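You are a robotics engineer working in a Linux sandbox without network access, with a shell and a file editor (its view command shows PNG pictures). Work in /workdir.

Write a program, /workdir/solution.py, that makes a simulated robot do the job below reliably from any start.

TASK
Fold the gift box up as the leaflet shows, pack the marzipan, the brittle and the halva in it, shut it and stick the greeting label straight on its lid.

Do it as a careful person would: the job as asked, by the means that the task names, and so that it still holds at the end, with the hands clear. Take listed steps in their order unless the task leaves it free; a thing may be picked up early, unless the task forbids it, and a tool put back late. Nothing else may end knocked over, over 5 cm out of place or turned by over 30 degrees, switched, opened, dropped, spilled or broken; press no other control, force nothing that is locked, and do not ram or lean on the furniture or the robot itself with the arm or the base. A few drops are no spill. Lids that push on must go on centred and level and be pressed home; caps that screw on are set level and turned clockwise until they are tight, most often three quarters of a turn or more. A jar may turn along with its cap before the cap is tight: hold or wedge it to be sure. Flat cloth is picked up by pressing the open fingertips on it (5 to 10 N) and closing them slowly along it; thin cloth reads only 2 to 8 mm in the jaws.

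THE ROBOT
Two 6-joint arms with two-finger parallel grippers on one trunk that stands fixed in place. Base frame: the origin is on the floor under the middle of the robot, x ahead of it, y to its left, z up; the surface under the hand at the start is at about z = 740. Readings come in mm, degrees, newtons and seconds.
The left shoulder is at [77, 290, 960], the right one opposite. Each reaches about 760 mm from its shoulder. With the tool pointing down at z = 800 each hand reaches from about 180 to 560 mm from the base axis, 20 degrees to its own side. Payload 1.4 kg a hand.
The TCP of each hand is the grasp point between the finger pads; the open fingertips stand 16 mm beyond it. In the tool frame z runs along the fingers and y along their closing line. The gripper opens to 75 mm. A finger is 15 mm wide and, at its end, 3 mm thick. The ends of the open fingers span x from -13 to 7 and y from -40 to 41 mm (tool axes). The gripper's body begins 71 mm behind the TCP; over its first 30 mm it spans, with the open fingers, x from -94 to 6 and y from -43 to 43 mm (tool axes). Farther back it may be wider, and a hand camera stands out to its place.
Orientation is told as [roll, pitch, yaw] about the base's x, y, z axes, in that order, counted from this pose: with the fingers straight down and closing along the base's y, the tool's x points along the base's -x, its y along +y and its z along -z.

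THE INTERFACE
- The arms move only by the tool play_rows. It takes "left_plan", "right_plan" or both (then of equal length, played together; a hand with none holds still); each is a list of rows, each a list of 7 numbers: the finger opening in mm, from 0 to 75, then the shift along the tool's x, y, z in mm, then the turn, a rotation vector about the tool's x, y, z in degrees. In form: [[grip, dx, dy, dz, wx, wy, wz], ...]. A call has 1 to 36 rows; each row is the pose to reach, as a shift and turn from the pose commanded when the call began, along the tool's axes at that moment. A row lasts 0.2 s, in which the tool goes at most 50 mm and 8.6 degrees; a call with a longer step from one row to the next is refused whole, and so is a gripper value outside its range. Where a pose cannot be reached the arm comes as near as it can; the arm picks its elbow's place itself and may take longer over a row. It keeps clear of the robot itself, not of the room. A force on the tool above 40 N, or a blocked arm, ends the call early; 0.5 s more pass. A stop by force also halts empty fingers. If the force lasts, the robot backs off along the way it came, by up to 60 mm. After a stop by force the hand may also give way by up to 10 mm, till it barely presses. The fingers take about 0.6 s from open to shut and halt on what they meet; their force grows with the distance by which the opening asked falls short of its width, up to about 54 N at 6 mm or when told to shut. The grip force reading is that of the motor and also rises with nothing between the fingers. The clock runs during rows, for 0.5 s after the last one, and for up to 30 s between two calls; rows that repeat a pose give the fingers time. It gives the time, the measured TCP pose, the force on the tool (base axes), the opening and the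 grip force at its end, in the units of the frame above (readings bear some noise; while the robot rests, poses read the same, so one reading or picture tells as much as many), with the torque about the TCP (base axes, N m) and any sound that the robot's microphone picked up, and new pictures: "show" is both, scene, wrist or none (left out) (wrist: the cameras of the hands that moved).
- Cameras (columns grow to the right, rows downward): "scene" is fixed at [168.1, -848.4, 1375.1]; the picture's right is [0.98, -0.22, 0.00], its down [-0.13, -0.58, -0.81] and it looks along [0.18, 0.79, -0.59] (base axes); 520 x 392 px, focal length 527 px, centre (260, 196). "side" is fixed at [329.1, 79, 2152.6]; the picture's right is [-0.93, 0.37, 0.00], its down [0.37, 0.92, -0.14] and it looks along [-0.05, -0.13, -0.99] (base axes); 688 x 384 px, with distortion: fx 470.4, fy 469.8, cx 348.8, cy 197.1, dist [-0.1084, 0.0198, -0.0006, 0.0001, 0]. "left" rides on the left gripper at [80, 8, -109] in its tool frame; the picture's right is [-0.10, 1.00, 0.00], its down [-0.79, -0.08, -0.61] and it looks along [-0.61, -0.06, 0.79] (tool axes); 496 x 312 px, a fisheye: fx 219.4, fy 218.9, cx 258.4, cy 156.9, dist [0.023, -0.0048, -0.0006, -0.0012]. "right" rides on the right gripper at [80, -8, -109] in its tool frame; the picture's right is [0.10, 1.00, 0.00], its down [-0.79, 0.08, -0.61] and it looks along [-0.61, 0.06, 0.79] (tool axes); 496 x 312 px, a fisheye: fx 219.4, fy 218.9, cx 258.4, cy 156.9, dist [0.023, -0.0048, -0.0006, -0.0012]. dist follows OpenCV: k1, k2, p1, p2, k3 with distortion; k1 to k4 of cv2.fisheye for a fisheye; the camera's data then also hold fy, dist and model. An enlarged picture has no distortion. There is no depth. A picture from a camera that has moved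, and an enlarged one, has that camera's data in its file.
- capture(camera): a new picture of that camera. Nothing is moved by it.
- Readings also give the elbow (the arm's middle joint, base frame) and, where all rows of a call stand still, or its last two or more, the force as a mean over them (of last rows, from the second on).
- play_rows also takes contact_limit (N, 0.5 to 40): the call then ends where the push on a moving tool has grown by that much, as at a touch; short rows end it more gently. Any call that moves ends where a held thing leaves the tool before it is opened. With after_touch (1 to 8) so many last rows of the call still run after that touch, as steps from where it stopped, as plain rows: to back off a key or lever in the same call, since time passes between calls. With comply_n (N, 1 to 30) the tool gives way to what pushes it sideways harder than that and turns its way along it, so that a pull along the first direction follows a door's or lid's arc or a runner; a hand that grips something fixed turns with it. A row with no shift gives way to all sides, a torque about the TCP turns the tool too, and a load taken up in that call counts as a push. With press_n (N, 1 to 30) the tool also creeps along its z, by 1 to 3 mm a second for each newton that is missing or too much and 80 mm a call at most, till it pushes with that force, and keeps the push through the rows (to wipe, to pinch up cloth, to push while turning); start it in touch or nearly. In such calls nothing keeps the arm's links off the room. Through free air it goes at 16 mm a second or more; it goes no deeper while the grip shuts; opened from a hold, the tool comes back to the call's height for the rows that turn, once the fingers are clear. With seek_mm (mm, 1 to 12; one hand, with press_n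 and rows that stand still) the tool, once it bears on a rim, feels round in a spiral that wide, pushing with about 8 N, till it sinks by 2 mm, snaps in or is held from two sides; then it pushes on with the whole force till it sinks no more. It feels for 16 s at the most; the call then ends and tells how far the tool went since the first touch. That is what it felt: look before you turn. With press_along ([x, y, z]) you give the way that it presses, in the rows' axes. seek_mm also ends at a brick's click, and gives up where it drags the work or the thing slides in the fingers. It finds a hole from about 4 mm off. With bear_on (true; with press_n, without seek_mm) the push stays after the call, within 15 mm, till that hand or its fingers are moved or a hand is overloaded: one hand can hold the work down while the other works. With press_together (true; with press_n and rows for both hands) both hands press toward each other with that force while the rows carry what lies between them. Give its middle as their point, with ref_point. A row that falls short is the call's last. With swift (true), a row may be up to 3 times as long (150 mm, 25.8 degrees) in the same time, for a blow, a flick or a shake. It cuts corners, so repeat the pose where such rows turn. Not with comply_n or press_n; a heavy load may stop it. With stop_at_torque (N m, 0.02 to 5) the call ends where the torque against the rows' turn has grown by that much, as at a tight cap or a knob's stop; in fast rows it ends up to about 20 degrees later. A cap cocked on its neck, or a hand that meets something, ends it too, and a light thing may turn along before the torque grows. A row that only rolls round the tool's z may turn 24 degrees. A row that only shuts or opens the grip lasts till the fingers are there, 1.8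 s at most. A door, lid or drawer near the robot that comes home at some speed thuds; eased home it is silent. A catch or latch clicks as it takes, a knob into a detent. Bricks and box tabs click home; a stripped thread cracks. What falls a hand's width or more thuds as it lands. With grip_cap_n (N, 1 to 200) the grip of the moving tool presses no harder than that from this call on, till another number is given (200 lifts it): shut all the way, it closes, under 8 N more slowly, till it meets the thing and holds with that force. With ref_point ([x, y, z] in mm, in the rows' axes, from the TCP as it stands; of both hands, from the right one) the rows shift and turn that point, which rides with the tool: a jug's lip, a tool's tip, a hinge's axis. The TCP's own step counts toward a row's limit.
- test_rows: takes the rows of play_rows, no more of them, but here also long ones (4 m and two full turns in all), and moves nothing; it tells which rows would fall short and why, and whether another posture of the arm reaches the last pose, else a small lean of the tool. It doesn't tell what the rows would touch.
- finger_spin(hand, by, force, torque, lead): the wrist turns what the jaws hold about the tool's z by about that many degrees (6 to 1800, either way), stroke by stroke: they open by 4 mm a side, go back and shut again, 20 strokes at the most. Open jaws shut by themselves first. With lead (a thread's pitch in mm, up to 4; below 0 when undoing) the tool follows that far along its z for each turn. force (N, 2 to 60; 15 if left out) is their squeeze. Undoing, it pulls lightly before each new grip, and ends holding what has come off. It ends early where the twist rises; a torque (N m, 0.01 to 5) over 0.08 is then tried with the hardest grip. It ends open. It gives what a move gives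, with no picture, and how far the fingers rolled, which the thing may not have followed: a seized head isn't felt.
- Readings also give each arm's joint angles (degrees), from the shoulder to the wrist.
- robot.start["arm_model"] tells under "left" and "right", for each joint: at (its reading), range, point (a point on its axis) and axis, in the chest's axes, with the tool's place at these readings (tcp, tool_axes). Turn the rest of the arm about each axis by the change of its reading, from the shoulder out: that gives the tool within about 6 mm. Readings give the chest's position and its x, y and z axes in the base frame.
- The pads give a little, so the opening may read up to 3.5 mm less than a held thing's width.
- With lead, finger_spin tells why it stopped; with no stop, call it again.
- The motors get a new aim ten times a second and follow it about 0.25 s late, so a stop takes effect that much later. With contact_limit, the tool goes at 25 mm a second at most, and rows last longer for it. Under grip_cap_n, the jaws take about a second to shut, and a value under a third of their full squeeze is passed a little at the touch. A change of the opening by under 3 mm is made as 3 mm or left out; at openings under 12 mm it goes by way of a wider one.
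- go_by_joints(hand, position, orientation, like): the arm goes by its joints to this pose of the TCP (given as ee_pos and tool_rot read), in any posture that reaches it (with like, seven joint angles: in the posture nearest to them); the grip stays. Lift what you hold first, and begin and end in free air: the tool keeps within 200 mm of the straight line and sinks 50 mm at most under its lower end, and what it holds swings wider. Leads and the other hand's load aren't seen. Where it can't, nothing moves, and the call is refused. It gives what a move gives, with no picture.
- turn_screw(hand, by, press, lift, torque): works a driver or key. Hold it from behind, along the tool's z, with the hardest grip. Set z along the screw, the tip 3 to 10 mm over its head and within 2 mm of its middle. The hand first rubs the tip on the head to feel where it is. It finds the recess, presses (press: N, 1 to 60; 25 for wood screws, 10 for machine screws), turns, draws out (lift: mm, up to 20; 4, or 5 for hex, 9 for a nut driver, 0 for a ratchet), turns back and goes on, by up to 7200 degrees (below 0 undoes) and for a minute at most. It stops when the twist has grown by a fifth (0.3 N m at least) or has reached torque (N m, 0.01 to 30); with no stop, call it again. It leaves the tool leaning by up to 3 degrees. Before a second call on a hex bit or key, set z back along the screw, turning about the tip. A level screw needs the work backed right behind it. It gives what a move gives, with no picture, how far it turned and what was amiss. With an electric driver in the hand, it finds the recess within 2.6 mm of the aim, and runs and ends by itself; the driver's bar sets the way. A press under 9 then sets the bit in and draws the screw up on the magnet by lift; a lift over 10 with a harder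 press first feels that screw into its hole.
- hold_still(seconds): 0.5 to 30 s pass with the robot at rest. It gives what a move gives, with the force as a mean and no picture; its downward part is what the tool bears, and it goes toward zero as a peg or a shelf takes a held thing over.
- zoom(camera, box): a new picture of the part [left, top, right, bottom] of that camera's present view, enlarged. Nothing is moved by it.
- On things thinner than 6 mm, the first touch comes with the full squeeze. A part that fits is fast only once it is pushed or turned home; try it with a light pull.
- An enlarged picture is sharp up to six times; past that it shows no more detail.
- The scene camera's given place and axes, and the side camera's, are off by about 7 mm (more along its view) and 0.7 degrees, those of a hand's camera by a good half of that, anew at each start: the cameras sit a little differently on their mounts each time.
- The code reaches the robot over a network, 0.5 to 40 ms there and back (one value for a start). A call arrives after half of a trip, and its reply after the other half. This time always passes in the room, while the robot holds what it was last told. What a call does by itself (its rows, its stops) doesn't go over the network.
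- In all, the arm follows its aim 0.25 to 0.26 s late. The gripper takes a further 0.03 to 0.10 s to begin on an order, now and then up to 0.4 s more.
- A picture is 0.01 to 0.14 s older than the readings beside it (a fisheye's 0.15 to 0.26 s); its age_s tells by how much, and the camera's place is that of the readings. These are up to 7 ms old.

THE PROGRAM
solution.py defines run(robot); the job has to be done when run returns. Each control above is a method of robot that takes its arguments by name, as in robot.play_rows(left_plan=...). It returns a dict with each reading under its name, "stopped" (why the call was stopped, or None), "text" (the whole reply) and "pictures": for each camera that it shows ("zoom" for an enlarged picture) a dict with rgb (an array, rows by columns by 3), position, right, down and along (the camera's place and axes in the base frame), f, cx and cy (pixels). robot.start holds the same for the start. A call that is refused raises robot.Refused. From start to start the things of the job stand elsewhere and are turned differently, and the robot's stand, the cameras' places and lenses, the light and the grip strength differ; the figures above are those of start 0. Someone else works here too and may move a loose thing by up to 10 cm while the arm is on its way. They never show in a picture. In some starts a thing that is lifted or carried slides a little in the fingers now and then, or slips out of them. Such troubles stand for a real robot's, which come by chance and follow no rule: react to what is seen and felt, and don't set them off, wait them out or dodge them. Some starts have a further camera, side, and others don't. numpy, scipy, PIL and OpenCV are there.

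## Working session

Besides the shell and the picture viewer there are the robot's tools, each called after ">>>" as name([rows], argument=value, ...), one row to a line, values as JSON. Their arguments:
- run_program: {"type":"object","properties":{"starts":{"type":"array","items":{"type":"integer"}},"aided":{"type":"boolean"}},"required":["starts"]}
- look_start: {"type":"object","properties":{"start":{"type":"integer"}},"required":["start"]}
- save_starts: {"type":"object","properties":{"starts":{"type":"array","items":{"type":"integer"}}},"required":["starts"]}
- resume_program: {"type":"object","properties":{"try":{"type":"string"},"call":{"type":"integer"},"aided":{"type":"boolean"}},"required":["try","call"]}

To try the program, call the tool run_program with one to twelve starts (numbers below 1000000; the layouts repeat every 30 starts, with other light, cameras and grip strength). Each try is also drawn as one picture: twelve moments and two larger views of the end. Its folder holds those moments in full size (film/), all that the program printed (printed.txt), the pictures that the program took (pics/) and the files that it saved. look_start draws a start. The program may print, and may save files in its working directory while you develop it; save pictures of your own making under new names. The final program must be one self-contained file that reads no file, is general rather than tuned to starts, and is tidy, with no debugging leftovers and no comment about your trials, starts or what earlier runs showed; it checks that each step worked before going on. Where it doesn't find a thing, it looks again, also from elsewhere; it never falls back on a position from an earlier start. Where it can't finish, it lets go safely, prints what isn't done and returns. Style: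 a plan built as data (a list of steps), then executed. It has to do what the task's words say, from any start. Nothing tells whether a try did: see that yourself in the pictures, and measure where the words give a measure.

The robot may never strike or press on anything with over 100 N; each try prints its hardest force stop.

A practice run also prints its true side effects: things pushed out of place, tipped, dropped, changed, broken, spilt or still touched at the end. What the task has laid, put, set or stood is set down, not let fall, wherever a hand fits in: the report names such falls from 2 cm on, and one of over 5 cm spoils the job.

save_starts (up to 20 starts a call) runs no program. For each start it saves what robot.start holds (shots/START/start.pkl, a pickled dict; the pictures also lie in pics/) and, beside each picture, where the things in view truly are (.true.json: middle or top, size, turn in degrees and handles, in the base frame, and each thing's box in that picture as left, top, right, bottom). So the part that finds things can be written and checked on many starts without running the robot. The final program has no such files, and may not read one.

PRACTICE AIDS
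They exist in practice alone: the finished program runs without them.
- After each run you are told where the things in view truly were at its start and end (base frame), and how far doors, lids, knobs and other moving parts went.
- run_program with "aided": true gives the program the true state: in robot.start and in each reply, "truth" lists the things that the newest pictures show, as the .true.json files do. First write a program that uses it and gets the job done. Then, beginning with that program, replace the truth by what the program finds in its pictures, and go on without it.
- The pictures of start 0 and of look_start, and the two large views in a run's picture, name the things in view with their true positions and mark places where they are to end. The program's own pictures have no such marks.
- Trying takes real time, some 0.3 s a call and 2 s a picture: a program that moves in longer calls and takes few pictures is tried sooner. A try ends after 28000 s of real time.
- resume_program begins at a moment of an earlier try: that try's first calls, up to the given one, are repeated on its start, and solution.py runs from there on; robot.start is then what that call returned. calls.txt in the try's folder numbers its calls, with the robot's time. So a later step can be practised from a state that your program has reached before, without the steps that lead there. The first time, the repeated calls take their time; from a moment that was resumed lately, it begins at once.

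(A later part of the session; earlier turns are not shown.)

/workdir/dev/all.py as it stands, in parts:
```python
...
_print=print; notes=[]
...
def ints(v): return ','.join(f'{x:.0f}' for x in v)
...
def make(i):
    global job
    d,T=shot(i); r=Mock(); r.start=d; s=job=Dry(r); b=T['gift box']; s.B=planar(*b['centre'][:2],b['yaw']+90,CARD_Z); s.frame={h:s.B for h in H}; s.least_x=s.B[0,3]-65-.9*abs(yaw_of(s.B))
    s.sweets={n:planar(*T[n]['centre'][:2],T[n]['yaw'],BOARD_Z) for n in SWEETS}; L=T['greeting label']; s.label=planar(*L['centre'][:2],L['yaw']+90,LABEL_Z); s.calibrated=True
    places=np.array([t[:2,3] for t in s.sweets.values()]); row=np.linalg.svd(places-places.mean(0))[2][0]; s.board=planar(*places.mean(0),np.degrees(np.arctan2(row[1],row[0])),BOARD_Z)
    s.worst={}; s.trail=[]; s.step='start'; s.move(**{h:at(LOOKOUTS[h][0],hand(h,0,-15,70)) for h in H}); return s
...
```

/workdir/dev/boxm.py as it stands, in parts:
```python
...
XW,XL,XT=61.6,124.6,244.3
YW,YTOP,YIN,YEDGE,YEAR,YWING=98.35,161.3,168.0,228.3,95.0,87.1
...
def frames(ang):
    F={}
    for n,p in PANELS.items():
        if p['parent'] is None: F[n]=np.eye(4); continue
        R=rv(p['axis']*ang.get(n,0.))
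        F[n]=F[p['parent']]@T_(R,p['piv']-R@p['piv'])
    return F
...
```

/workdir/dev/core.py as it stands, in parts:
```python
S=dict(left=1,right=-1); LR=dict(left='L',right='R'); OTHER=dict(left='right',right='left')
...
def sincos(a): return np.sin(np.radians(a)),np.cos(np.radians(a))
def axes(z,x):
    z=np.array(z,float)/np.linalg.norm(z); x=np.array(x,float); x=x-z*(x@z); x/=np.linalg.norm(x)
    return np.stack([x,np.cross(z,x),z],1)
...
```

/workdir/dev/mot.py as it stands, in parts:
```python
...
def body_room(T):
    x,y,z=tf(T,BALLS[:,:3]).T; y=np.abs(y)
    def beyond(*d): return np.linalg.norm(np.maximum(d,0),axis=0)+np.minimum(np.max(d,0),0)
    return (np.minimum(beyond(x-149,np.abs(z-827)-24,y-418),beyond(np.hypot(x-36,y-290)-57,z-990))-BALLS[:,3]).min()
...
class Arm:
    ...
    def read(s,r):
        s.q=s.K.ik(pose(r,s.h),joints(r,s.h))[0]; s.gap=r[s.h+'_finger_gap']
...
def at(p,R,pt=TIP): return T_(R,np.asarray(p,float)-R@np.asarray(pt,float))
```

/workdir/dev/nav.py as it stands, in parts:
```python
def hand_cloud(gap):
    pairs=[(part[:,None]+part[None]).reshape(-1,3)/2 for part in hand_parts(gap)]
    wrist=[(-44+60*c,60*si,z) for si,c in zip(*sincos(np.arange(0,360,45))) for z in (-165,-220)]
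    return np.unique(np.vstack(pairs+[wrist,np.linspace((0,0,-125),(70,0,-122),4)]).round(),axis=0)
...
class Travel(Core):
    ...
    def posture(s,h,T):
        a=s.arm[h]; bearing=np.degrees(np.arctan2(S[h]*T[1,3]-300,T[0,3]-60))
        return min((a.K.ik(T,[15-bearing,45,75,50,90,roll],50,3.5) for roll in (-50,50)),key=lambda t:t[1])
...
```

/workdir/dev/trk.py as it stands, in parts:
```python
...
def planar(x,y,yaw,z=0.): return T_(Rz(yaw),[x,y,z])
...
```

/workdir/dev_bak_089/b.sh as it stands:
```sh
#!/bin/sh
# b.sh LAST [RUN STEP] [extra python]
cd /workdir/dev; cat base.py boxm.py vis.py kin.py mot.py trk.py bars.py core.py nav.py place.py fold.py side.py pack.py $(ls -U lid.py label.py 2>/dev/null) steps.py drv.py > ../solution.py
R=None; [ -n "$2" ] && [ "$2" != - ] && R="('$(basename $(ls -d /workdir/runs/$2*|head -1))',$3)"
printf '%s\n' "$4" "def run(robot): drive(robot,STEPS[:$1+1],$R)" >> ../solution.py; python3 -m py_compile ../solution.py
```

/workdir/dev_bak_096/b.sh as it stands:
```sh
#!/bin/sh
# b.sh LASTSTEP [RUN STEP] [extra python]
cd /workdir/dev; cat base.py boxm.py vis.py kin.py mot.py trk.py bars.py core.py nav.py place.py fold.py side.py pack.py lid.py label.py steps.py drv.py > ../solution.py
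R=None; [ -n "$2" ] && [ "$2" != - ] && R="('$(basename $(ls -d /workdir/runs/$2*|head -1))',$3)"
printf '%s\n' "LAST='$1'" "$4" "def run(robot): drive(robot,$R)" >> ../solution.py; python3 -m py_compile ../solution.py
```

```bash
cd /workdir; cat dev/place.py; cat dev/all.py; cat dev/kin.py | head -31; sed -n 1,20p dev/tchk.py
```

```text
def rectangle(T,length,width): return tf(T,[(x,y,0) for x in np.linspace(-length/2,length/2,13) for y in np.linspace(-width/2,width/2,13) if length/2 in(x,-x) or width/2 in(y,-y)])
# The room that the work takes beside the box, clear of each neighbour: from x, to x, out to y (box frame).
FLAT=[(-124,124,153),(-63,63,232),(124,240,142),(240,302,84)]
ROOM=dict(
    flat=dict(feeder=FLAT+[(-20,170,235)],board=FLAT),
    lid=dict(feeder=[(-130,130,150)],board=[(-63,63,100)],sweets=[(-63,63,150)]),
    walls=dict(feeder=[(-63,63,232),(-130,170,235)],board=[(-63,63,232)]),
    right=dict(feeder=[(-16,88,278)],board=[(-63,63,232)]),
    left=dict(feeder=[(-150,150,170)],board=[(-63,63,232),(-16,10,246)],sweets=[(-40,45,262)]))
class Placing(Finding):
    def clearance(s,places,room):
        near=dict(feeder=np.vstack([rectangle(s.label,85,60),rectangle(s.label@planar(40,0,0),120,118)]),board=rectangle(s.board,250,130),
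                  sweets=np.vstack([rectangle(T,*SIZE[n][:2]) for n,T in s.sweets.items()]))
        least=np.full(len(places),99.); si,co=sincos(places[:,2:])
        for name,spans in room.items():
            dx,dy=near[name][:,0]-places[:,:1],near[name][:,1]-places[:,1:2]; x,y=co*dx+si*dy,np.abs(co*dy-si*dx)
            for x0,x1,out in spans:
                a,b=np.maximum(x0-x,x-x1),y-out; least=np.minimum(least,np.where((a>0)&(b>0),np.hypot(a,b),np.maximum(a,b)).min(1))
        return least
    def best_place(s,work,low,high):
        """Where to put the box, with x between low and high, so that the work has room; None if it has that already."""
        now=np.array([*s.B[:2,3],yaw_of(s.B)]); low=max(low,s.least_x); high=max(low,high)
        places=np.array([now]+[(x,y,a) for x in np.arange(low,high+1,10) for y in range(-140,101,10) for a in range(-20,21,5)])
        x,y,a=places.T; aside=np.abs(a-5)*2.5+np.abs(y+20)*.6 if work=='lid' else np.abs(a)*.6+np.abs(y)*.1
        cost=3*np.maximum(0,28-s.clearance(places,ROOM[work]))+3*np.maximum(0,4-s.clearance((places+now)/2,dict(board=ROOM[work]['board'])))
        cost+=aside+(x-low)*.2+np.abs(x-np.clip(x,low-8,high+8))*5+np.maximum(0,364+1.3*np.abs(a)-x)*1.2
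        cost[0]-=14; best=np.argmin(cost)
        return planar(*places[best],CARD_Z) if best else None
    def slide_box(s,work,low,high):
        """Takes the box by its front wall and slides it to where the next work has room."""
        place=s.best_place(work,low,high)
        if place is None: return
        print('   to',ints([*place[:2,3],yaw_of(place)]))
        h='right' if place[1,3]+s.B[1,3]<0 else 'left'
        for g in H: s.let_go(g)
        s.survey(); s.park(OTHER[h]); wall=88
        def grip(depth): return frames({'front':wall})['front']@at([-XL+depth,S[h]*42,0],Ry(-90)@hand(h,15,0,90))
        s.aim(30,**{h:[grip(-70),grip(-20)]}); s.follow({h:[(grip(24),30),(grip(24),0)]},hold=2,kw=dict(grip_cap_n=25)); s.gripping('the front wall',h)
        s.shift_box(place)
        s.follow({h:[(grip(24),0)]},mm=12,deg=3,hold=2); s.follow({h:[(grip(24),30)]*3+[(grip(-60),30)]},mm=20,kw=dict(grip_cap_n=200)); s.survey()
"""dry run of all layouts on an ideal robot: python3 dev/all.py LASTSTEP [layouts]; prints reach and body-guard margins by step"""
import os,sys,collections,glob,json,pickle
os.chdir('/workdir/dev')
exec(''.join(open(f+'.py').read() for f in 'base boxm vis kin mot trk bars core nav place fold side pack lid label steps'.split()))
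_print=print; notes=[]
def print(*a,**k): notes.append(' '.join(map(str,a)).strip())
def ints(v): return ','.join(f'{x:.0f}' for x in v)
def shot(i):
    d=pickle.load(open(f'/workdir/shots/{i}/start.pkl','rb')); T={}
    for f in glob.glob(f'/workdir/shots/{i}/pics/*.true.json'):
        for t in json.load(open(f))['things']: T[t['name']]=t
    return d,T
class Mock:
    class Refused(Exception): pass
    def __getattr__(s,n): return lambda **k: collections.defaultdict(float,stopped=None)
Bot.take=lambda s,r:r; Bot.press=lambda s,*a:s.heard.append('click'); _play=Bot.play; _shun=shun_body; _rows=Arm.rows
def play(s,ways,**k):
    for h,v in ways.items():
        a=s.arm[h]; q=a.q
        for T,g,F in v:
            q,e=a.K.ik(T,q,spare=3.5); m=job.worst.setdefault((job.step,h[0]),[99,0,99]); m[0]=min(m[0],body_room(T)); m[1]=max(m[1],e); m[2]=min(m[2],150-q[2])
            job.trail.append((job.step,h,job.B,T,g,dict(job.ang),job.frame[h],0,[(b.goal,b.grip) for o,b in s.arm.items() if o!=h][0]))
        a.q=a.qc=q; a.goal=a.cmd=T; a.grip=g; a.gap=max(g,9)
Bot.play=play; Arm.pose=lambda s:s.goal if hasattr(s,'goal') else s.K.fk(s.q)
fit_block=lambda v,n,T,*a:(T,1,1)
class Dry(Job):
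    def look(s,*h,scan={},**k):
        if 'front' in scan and s.step=='lift_front': s.ang['front']+=14
        for n in scan:
            if n[:3] in('ear','win') and s.ang[n]>70: s.ang[n]=85
    def view(s,*a): pass
    def expect(s,*a): pass
    def wait(s,*a): pass
    def spot(s,*a): return 0
    def spot_label(s): return 0
    def in_reach(s,*a): return True
    def lies(s,*a): pass
    def label_truth(s): return ''
    def shut(s,*a): pass
def make(i):
    global job
    d,T=shot(i); r=Mock(); r.start=d; s=job=Dry(r); b=T['gift box']; s.B=planar(*b['centre'][:2],b['yaw']+90,CARD_Z); s.frame={h:s.B for h in H}; s.least_x=s.B[0,3]-65-.9*abs(yaw_of(s.B))
    s.sweets={n:planar(*T[n]['centre'][:2],T[n]['yaw'],BOARD_Z) for n in SWEETS}; L=T['greeting label']; s.label=planar(*L['centre'][:2],L['yaw']+90,LABEL_Z); s.calibrated=True
    places=np.array([t[:2,3] for t in s.sweets.values()]); row=np.linalg.svd(places-places.mean(0))[2][0]; s.board=planar(*places.mean(0),np.degrees(np.arctan2(row[1],row[0])),BOARD_Z)
    s.worst={}; s.trail=[]; s.step='start'; s.move(**{h:at(LOOKOUTS[h][0],hand(h,0,-15,70)) for h in H}); return s
def one(i):
    s=make(i); notes.clear(); out=[]; start=ints([*s.B[:2,3],yaw_of(s.B)])
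    try:
        for stage in build_plan()[2:]:
            for name,*args in stage.steps:
                s.step=name+''.join(str(a)[0] for a in args); getattr(s,name)(*args)
                if name==sys.argv[1]: raise StopIteration
    except StopIteration: pass
    os.makedirs(f'/workdir/runs/dry{i}_',exist_ok=True); pickle.dump(s.trail,open(f'/workdir/runs/dry{i}_/trail.pkl','wb'))
    return f'{i} {start} '+' '.join(n.replace('drag to ','D').replace('to ','>') for n in notes if n[:2] in('dr','to','ti') and n[:4]!='tilt')+' | '+' '.join(f'{st}:{h}'+f'b{m[0]:.0f}'*int(m[0]<float(os.environ.get('BL',8)))+f'e{m[1]:.0f}'*int(m[1]>float(os.environ.get('EL',2)))+f'q{150-m[2]:.0f}'*int(m[2]<0) for (st,h),m in s.worst.items() if m[2]<0 or m[0]<float(os.environ.get('BL',8)) or m[1]>float(os.environ.get('EL',2)))
if __name__=='__main__':
    import multiprocessing as mp
    for l in mp.Pool(2).imap(one,eval(sys.argv[2]) if len(sys.argv)>2 else range(30)): _print(l)
JOINTS=(0,1,3,4,5,6)
class Kin:
    def __init__(s,m,chest=960.):
        s.at=np.array(m['at'])[list(JOINTS)]; s.rng=np.array(m['range'])[list(JOINTS)]
        s.pt=np.array(m['point'])[list(JOINTS)]+[0,0,chest]; s.ax=np.array(m['axis'])[list(JOINTS)]
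        s.ax/=np.linalg.norm(s.ax,axis=1)[:,None]
        u,_,v=np.linalg.svd(np.array(m['tool_axes']).T)
        s.T0=T_(u@v,np.array(m['tcp'])+[0,0,chest])
    def chain(s,q):
        T=np.eye(4); pts=[]; axs=[]
        for p,a,d in zip(s.pt,s.ax,np.radians(q-s.at)):
            pts.append(T[:3,:3]@p+T[:3,3]); axs.append(T[:3,:3]@a)
            R=cv2.Rodrigues(a*d)[0]; T=T@T_(R,p-R@p)
        return T@s.T0,np.array(pts),np.array(axs)
    def fk(s,q): return s.chain(q)[0]
    def jac(s,q):
        T,p,a=s.chain(q)
        return T,np.vstack([np.radians(np.cross(a,T[:3,3]-p)).T,a.T])
    def ik(s,G,q,n=30,spare=0):
        """The joints for a pose, and what is missed (mm, degrees). At the end of its reach the tool tilts rather than falls short."""
        q=np.array(q,float); w=np.array([1,1,1,.6,.6,.6]); low,high=s.rng[:,0]+spare*np.array([1,1,6,1,1,1]),s.rng[:,1]-spare
        for _ in range(n):
            T,J=s.jac(q); e=np.r_[G[:3,3]-T[:3,3],np.degrees(cv2.Rodrigues(G[:3,:3]@T[:3,:3].T)[0][:,0])]; J=J*w[:,None]
            for _ in range(3):
                d=np.linalg.solve(J.T@J+.02*np.eye(6),J.T@(e*w)); stuck=((q<=low)&(d<0))|((q>=high)&(d>0))
                if not stuck.any(): break
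                J[:,stuck]=0
            q=np.clip(q+d*min(1,12/max(1e-9,np.abs(d).max())),low,high)
            if np.abs(d).max()<.005: break
        return q,np.linalg.norm(e[:3])+np.linalg.norm(e[3:])/4
def joints(r,h): return np.array(r[h+'_joint angles'])[list(JOINTS)]
exec(open('/workdir/dev/geo.py').read())
import os
run=sorted(glob.glob('/workdir/runs/*'),key=os.path.getmtime)[-1] if sys.argv[1]=='-' else glob.glob(f'/workdir/runs/{sys.argv[1]}*')[0]
trail=pickle.load(open(run+'/trail.pkl','rb')); lim=float(os.environ.get('L',5)); out={}; last={}; Q={}
for step,h,B,T,g,ang,E,n,(To,go) in trail:
    if len(sys.argv)>2 and not any(step.startswith(a) for a in sys.argv[2:]): continue
    if h in last and np.abs(last[h]-T).max()<.01: continue
    last[h]=T; Q[h]=reach(h,T,Q.get(h))[0]; pp=parts(h,T,g,Q[h]); tip=tf(inv(E)@T,TIP)
    far={k:(P[np.linalg.norm(P-tf(T,TIP),axis=1)>g/2+32] if k[0]=='f' else P) for k,P in pp.items()}
    c=clear(far,E,ang,lim=lim)
    if np.linalg.norm(T[:3,3]-To[:3,3])<220:
        d=hh(pp,parts(h,To,go))
        if d[0]<16: c['HH']=d[0]
    for k,v in c.items():
        key=(step,h[0],k.replace('f+','f').replace('f-','f'))
        if key not in out or v<out[key][0]: out[key]=(v,n,tip)
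cur=None
for (step,h,k),(v,n,tip) in out.items():
    if step!=cur: print('\n'+step,end=': '); cur=step
    print(f"{h} {k}={v}@{n}({','.join(str(int(x)) for x in tip)})",end='; ')
```

```bash
cd /workdir; cat > dev/x2.py <<'E'
import sys; sys.argv=['x','end']
exec(open('/workdir/dev/all.py').read().split("if __name__")[0])
s=make(0); _print(s.arm['right'].K.rng)
def grip(h,wall,ear,slant,out=28,along=36):
    u,w=np.array([0,S[h],0.]),np.array([-1,0,0.]); si,co=sincos(slant); name='earF'+LR[h]
    return frames({'front':wall,name:ear})[name]@at([-XW-along,S[h]*(YEAR+out),0],axes(-(co*u+si*w),co*w-si*u),[1,0,15])
KEYS=((0,55,-10),(25,50,10),(50,38,28),(75,12,42),(90,-22,45),(80,-22,45),(90,-22,55))
for x in (370,410):
  for y in (-110,-20,60):
    for a in (-12,12):
        B=planar(x,y,a,CARD_Z); o=[]
        for h in H:
            o.append(h[0]+':')
            for k in KEYS:
                T=B@grip(h,*k); q,e=s.posture(h,T); o.append(f'{e:.0f}/{min(99,body_room(T)):.0f}/{q[5]:.0f}')
        _print(x,y,a,*o)
for k in KEYS: T=grip('right',*k); _print(k,ints(T[:3,2]*100),ints(T[:3,0]*100),hand_cloud(0).dot(T[2,:3]).min()+T[2,3])
E
OMP_NUM_THREADS=1 python3 dev/x2.py
```

```text
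[[-148.  173.]
 [ -88.  118.]
 [   2.  175.]
 [ -88.   88.]
 [   2.  178.]
 [-118.  118.]]
370 -110 -12 l: 0/82/17 0/98/28 0/99/47 0/99/85 5/81/114 5/69/114 5/78/114 r: 0/10/5 0/33/13 0/57/28 0/41/59 0/-9/108 2/-33/97 0/-7/114
370 -110 12 l: 0/10/55 0/33/69 0/57/90 3/41/114 15/-9/114 15/-33/114 15/-7/114 r: 0/82/-24 0/98/-14 0/99/2 0/99/32 0/81/72 0/69/66 0/78/79
370 -20 -12 l: 0/82/1 0/98/12 0/99/29 0/99/63 0/81/113 0/69/113 0/78/114 r: 0/10/30 0/33/40 0/57/57 0/41/95 8/-9/114 8/-33/114 8/-7/114
370 -20 12 l: 0/10/39 0/33/51 0/57/69 0/41/109 10/-9/114 11/-33/114 11/-7/114 r: 0/82/-7 0/98/4 0/99/20 0/99/53 0/81/100 0/69/99 0/78/104
370 60 -12 l: 0/82/-15 0/98/-4 0/99/12 0/99/43 0/81/87 0/69/84 0/78/93 r: 0/10/47 0/33/60 0/57/80 1/41/114 13/-9/114 13/-33/114 13/-7/114
370 60 12 l: 0/10/19 0/33/28 0/57/44 0/41/79 4/-9/114 5/-33/114 5/-7/114 r: 0/82/8 0/98/19 0/99/37 0/99/73 2/81/114 2/69/114 2/78/114
410 -110 -12 l: 0/99/13 0/99/25 0/99/44 0/99/82 4/99/114 4/99/114 4/99/114 r: 0/41/5 0/62/15 0/88/31 0/81/64 0/21/114 0/-7/114 1/32/114
410 -110 12 l: 0/41/51 0/62/65 0/88/86 2/81/114 14/21/114 14/-7/114 14/32/114 r: 0/99/-24 0/99/-13 0/99/4 0/99/35 0/99/76 0/99/71 0/99/82
410 -20 -12 l: 0/99/-1 0/99/10 0/99/27 0/99/62 0/99/112 0/99/112 0/99/114 r: 0/41/27 0/62/38 0/88/56 0/81/94 7/21/114 7/-7/114 7/32/114
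410 -20 12 l: 0/41/36 0/62/48 0/88/67 0/81/106 10/21/114 10/-7/114 10/32/114 r: 0/99/-8 0/99/2 0/99/19 0/99/53 0/99/101 0/99/100 0/99/104
410 60 -12 l: 0/99/-15 0/99/-5 0/99/12 0/99/44 0/99/89 0/99/87 0/99/94 r: 0/41/43 0/62/56 0/88/76 0/81/114 12/21/114 12/-7/114 12/32/114
410 60 12 l: 0/41/18 0/62/28 0/88/45 0/81/81 4/21/114 4/-7/114 5/32/114 r: 0/99/5 0/99/17 0/99/35 0/99/71 2/99/114 2/99/114 2/99/114
(0, 55, -10) -17,56,-81 -98,-10,14 20.54646550919059
(25, 50, 10) -16,63,-76 -95,11,30 32.12293127956537
(50, 38, 28) -11,70,-71 -79,37,49 27.70519987906147
(75, 12, 42) 2,73,-69 -33,65,68 11.314121703889633
(90, -22, 45) 26,66,-71 26,66,71 9.8370490960977
(80, -22, 45) 38,66,-65 14,66,74 0.8286496459662729
(90, -22, 55) 21,53,-82 31,76,57 29.02105711541211
```

```bash
cd /workdir; wc dev/*.py; cat dev/b.sh; cat dev/core.py
```

```text
    58    297   3736 dev/all.py
    56    229   4506 dev/bars.py
    37    116   1781 dev/base.py
    62    164   3244 dev/boxm.py
    22     61   1383 dev/cal.py
    10     21    449 dev/cal2.py
    32     94   1664 dev/cal3.py
    33     93   1691 dev/calfit.py
   126    639   8681 dev/core.py
    66    284   4640 dev/dbg.py
   112    614   8702 dev/drv.py
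    17     67    855 dev/dry.py
    24     61   1209 dev/e1.py
    27     86   1753 dev/e10.py
    13     58   1035 dev/e11.py
    23     66   1248 dev/e12.py
    18     73   1212 dev/e13.py
    22     82   1490 dev/e14.py
    15     45   1065 dev/e15.py
     9     27    915 dev/e16.py
    29     61   1527 dev/e2.py
    19     46   1098 dev/e3.py
    24     59   1328 dev/e4.py
    20     39   1198 dev/e5.py
    25     63   1425 dev/e6.py
     6     10    197 dev/e7.py
    21     50   1473 dev/e8.py
    14     54    987 dev/e9.py
     4     16    307 dev/ed.py
    43    136   2874 dev/fingerfit.py
   129    694  11279 dev/fold.py
    11     38    614 dev/foot.py
    53    193   3297 dev/geo.py
    16     76   1090 dev/gfit.py
    11     45    969 dev/gfit2.py
    27    108   2065 dev/gfit3.py
    25    106   1442 dev/keys.py
    31     94   1741 dev/kin.py
    57    264   4266 dev/label.py
    11     45    811 dev/lay.py
    36    119   1714 dev/lib.py
    46    219   4039 dev/lid.py
   124    532   7483 dev/mot.py
    67    356   4892 dev/nav.py
    14     66   1157 dev/off.py
    58    136   3330 dev/old_vis.py
    33    128   2203 dev/ops.py
     9     22    391 dev/ortho.py
    73    302   5143 dev/pack.py
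    40    184   3101 dev/place.py
    17     54   1098 dev/plan.py
    10     28    752 dev/probe.py
    17     65   1129 dev/sh2.py
    17     52    916 dev/show.py
    69    358   6328 dev/side.py
    62    306   4350 dev/steps.py
    20     84   1142 dev/tchk.py
   163    636  10762 dev/trk.py
    30     84   1885 dev/vis.py
     4     15    480 dev/vv.py
    17     42   1270 dev/x1.py
    17     48    921 dev/x2.py
  2301   9210 155733 total
#!/bin/sh
# b.sh LASTSTEP [RUNS|-] [extra python]
cd /workdir/dev; cat base.py boxm.py vis.py kin.py mot.py trk.py bars.py core.py nav.py place.py fold.py side.py pack.py lid.py label.py steps.py drv.py > ../solution.py
R=None; [ -n "$2" ] && [ "$2" != - ] && R="'$2'"
printf '%s\n' "LAST='$1'" "$3" "def run(robot): drive(robot,$R)" >> ../solution.py; python3 -m py_compile ../solution.py
S=dict(left=1,right=-1); LR=dict(left='L',right='R'); OTHER=dict(left='right',right='left')
OPEN=75; TABLE=740.; CARD_Z=741.5
CREASE=.0138
class Trouble(Exception):
    """A step did not go as planned."""
def sincos(a): return np.sin(np.radians(a)),np.cos(np.radians(a))
def axes(z,x):
    z=np.array(z,float)/np.linalg.norm(z); x=np.array(x,float); x=x-z*(x@z); x/=np.linalg.norm(x)
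    return np.stack([x,np.cross(z,x),z],1)
def hand(h,lean,pitch=0,yaw=0):
    """Tool axes: leaning outward, pitched (below 0 the fingers point ahead), and turned so that the camera goes outward."""
    return Rx(-S[h]*lean)@Ry(pitch)@Rz(-S[h]*yaw)@R0
def up(T,z): return planar(0,0,0,z)@T
def back_off(T,d): return T@planar(0,0,0,-d)
def yaw_of(T): return np.degrees(np.arctan2(T[1,0],T[0,0]))
def finger_points(gap):
    z=np.linspace(15,-50,27); edge=np.interp(-z,[-15,-6,15,30,40,43],[-4,-14,-35,-55,-75,-94]); thick=np.interp(-z,[-15,0,12,30,50],[3,5.3,7.6,15,24])
    P=np.vstack([np.c_[edge,0*z+3,z],np.c_[0*z+6,thick,z]])+[0,gap/2,0]
    return np.vstack([P,P*[1,-1,1]])
def touch(F,panel,R,spot,side=-1,gap=0):
    """The tool's pose with its tip at a spot of a panel and the fingers just touching the outer (-1) or inner (1) face."""
    T=at([*spot,0],F[:3,:3].T@R); P=tf(T,finger_points(gap))
    T[2,3]+=side*(HALF_T-(P[outside(panel,P)<.5,2]*side).min())
    return F@T
class Core:
    def __init__(s,robot):
        s.robot=robot; s.bot=Bot(robot); s.arm=s.bot.arm; s.B=planar(350,-30,0,CARD_Z); s.ang={n:0. for n in NAMES}
        s.frame={}; s.packed={}; s.calibrated=False; s.label=None; s.locked=set(); s.labelled=False; s.holding=set(); s.error=(8,3.5)
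    def move(s,**k): return s.bot.move(**k)
    def view(s,camera):
        p=s.robot.capture(camera=camera)['pictures'][camera]; hands=[(a.pose(),a.gap,h==camera) for h,a in s.arm.items()]
        if camera not in H: return View(p,camT(p),hands,None,(8,.8))
        a=s.arm[camera]; return View(p,a.camera(p),hands,tf(a.pose(),TIP),s.error)
    def look(s,*hs,scan={},moved=None,must=True):
        """Finds the box afresh with these hands' cameras; scan: hinges that have been worked, with the range they may be in."""
        views=[s.view(h) for h in hs]; moved=moved or ((3,3,1) if s.holding else (10,10,3))
        spread={n:2. for n in NAMES if s.ang[n]>5}; spread.update({n:12. for n in scan})
        def fit(B,reaches):
            f=Fit(views,B,s.ang).refine(spread,moved,reaches)
            for n,(low,high) in scan.items(): f.scan(n,low,high)
            return f.refine({**spread,**{n:5. for n in scan}},(3,3,1),(6,4,2.5)) if scan else f
        f=fit(s.B,(14,8,5,3,2.5))
        if f.share<.8 and must:
            f=max([f]+[fit(B,(20,12,8,5,3,2.5)) for B in search(views,s.B,s.ang,24 if s.holding else 120,10 if s.holding else 35,3)],key=Fit.score)
        s.seen(hs,f)
        if not f.sound():
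            if must: raise Trouble('the box is not to be made out')
            return f
        s.frame={h:E@inv(s.B)@f.B for h,E in s.frame.items()}|{h:E@f.B for h,E in zip(hs,f.shifts)}; s.B,s.ang=f.B,f.ang
        return f
    def seen(s,hs,f): pass
    def shift_box(s,place): s.frame={h:E@inv(s.B)@place for h,E in s.frame.items()}; s.B=place
    def home_pose(s,h,spot=(-25,160,185)):
        """Where a hand waits beside the box and looks at it, not too close to its own shoulder."""
        T=s.B@at(np.multiply(spot,[1,S[h],1]),hand(h,15,0,75))
        T[0,3]=max(T[0,3],77+np.sqrt(max(0,255**2-(S[h]*T[1,3]-290)**2)))
        return T
    def home(s,*hs):
        s.move(mm=35,deg=7,hold=2,**{h:(s.home_pose(h),None if h in s.bot.carrying else OPEN) for h in hs})
        for h in hs:
            if s.arm[h].lost: s.bot.resync(h)
    def park(s,h): s.move(mm=35,deg=7,**{h:s.home_pose(h,(-25,235,190))})
    def survey(s,**scan):
        free=[h for h in H if h not in s.holding]; s.home(*free)
        return s.look(*free,scan=scan)
    def aim(s,grip=0,**poses):
        """Goes to these poses (box frame, the last near the work) and measures there how the box lies for each hand."""
        s.move(mm=35,deg=7,hold=2,**{h:[(s.frame[h]@T,grip) for T in Ts] for h,Ts in poses.items()})
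        s.look(*poses,must=False)
    def hold(s,h,spot,R,force=11,gap=0):
        """Pins the card to the table with the fingertips."""
        T=at(spot,R)
        if h in s.holding: s.holding.remove(h); s.move(mm=25,**{h:[s.arm[h].goal]})
        else: s.move(mm=35,deg=7,**{h:(s.frame[h]@up(T,110),gap)})
        s.aim(gap,**{h:[up(T,30)]}); T=s.frame[h]@T
        s.move(mm=8,hold=1,**{h:[(up(T,10),gap),(T,gap),(T,gap,[0,0,-force])]}); s.holding.add(h)
    def let_go(s,h):
        if h in s.holding:
            T=s.arm[h].goal; s.holding.remove(h); gap=s.arm[h].grip or 30*(s.arm[h].gap>1)
            s.move(mm=25,kw=dict(grip_cap_n=200),**{h:[T,(T,gap),(T,gap),back_off(T,15),up(back_off(T,70),50)]})
    def stroke(s,h,panel,keys,spot,side=-1,push=1.,gap=0):
        """Waypoints (box frame) that swing a panel through keys of (angle, lean, pitch, yaw), with the force its crease takes."""
        keys=np.c_[keys,np.broadcast_to(spot,(len(keys),2))]; p=PANELS[panel]; way=[]; width=np.ptp(p['poly']@p['axis'][:2])
        for t in np.linspace(0,len(keys)-1,int(np.abs(np.diff(keys[:,0])).sum()/9)+2):
            a,*turn,x,y=[np.interp(t,range(len(keys)),k) for k in keys.T]; F=frames({**s.ang,panel:a})[panel]
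            radius=np.linalg.norm(np.cross([x,y,0]-p['piv'],p['axis'])); bend=max(0,min(a-s.ang[panel],max(.45*a,15))) if side<0 else -15
            way.append((touch(F,panel,hand(h,*turn),(x,y),side,gap),gap,F[:3,2]*push*CREASE*width*bend/radius))
        return way[:1]*2+way
    def follow(s,ways,**k):
        return s.move(**{'mm':10,**k},**{h:[(s.frame[h]@w[0],w[1],s.frame[h][:3,:3]@(w[2] if len(w)>2 else np.zeros(3))) for w in way] for h,way in ways.items()})
    def expect(s,ok,otherwise):
        if not ok: raise Trouble(otherwise)
    def gripping(s,what,*hs): s.expect(min(s.arm[h].gap for h in hs)>.8,what+' is not in the jaws')
    def wait(s,seconds): s.bot.take(s.robot.hold_still(seconds=seconds))
    # ---- finding the blank and calibrating the arms on it
    def find_blank(s):
        views=[s.view(c) for c in s.robot.start['pictures']]
        fits=[Fit(views,B,s.ang).refine({},(15,15,5),(24,16,10,6,4,2.5)) for B in search(views,planar(350,-30,0,CARD_Z),s.ang,220,45,2)]
        f=max(fits,key=Fit.score)
        if not f.sound(): raise Trouble('the blank is not to be made out')
        s.B=f.B; s.frame={h:s.B for h in H}; s.least_x=s.B[0,3]-65-.9*abs(yaw_of(s.B))
    def calibrate(s):
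        """Looks at the flat blank from several postures and fits each arm's joint offsets and camera mount."""
        x,y=np.clip(s.B[0,3]+50,340,420),s.B[1,3]*.7; shots={h:[] for h in H}
        s.move(mm=35,deg=7,**{h:T_(a.pose()[:3,:3],np.r_[a.pose()[:2,3],max(a.pose()[2,3],950)]) for h,a in s.arm.items()})
        for dx,dy,z,*turn in ((-20,150,930,10,0,0),(20,120,870,0,-25,-20),(-30,170,860,48,5,0),(30,180,875,30,-25,25),(-40,150,885,20,-5,85),(10,165,845,20,0,10)):
            s.move(mm=35,deg=7,hold=3,**{h:(T_(hand(h,*turn),[x+dx,y+S[h]*dy,z]),OPEN) for h in H})
            for h,a in s.arm.items():
                v=s.view(h); f=Fit([v],s.B,s.ang).refine({},(.01,.01,.01),(26,18,12,8,5,3,2.5))
                if f.sound(): shots[h].append((a.q.copy(),a.bend(a.q,a.lag())-a.off,inv(a.K.fk(a.q))@camT(v.p),inv(f.shifts[0]@s.B)@v.C,np.abs(a.qc-a.q),v.p))
        if min(map(len,shots.values()))<4: raise Trouble('too few views of the blank')
        mounts={h:fit_mount([t[5] for t in shots[h]],shots[h][0][2],OPEN) for h in H}
        def misses(x):
            out=[]
            for h,own in zip(H,x[3:].reshape(2,12)):
                out.append(np.linalg.cholesky(mounts[h][1]).T@(own[6:]-mounts[h][0]))
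                for q,bend,X,C,_,_ in shots[h]:
                    model=s.arm[h].K.fk(q+bend+own[:6]); true=s.B@planar(*x[:3])@C@inv(X@delta(own[6:]))
                    out.append(np.r_[tf(true,TIP)-tf(model,TIP),logR(true[:3,:3]@model[:3,:3].T)*4])
            return np.ravel(out)*2
        own=np.r_[1/np.array([1,1.2,1.2,2,1.5,2]),np.zeros(6)]
        x,r,_=robust_fit(misses,np.r_[np.zeros(9),mounts['left'][0],np.zeros(6),mounts['right'][0]],2,3,np.r_[1/6,1/6,1,own,own])
        if np.percentile(np.abs(r),90)>14: raise Trouble('the views of the blank disagree')
        for h,own in zip(H,x[3:].reshape(2,12)):
            a=s.arm[h]; a.off,a.mount=own[:6],own[6:]; a.goal=a.pose(); a.dead=(DEAD+np.median([t[4] for t in shots[h]],0))/2
        s.B=s.B@planar(*x[:3]); s.frame={h:s.B for h in H}; s.error=(4,1.2); s.calibrated=True
```

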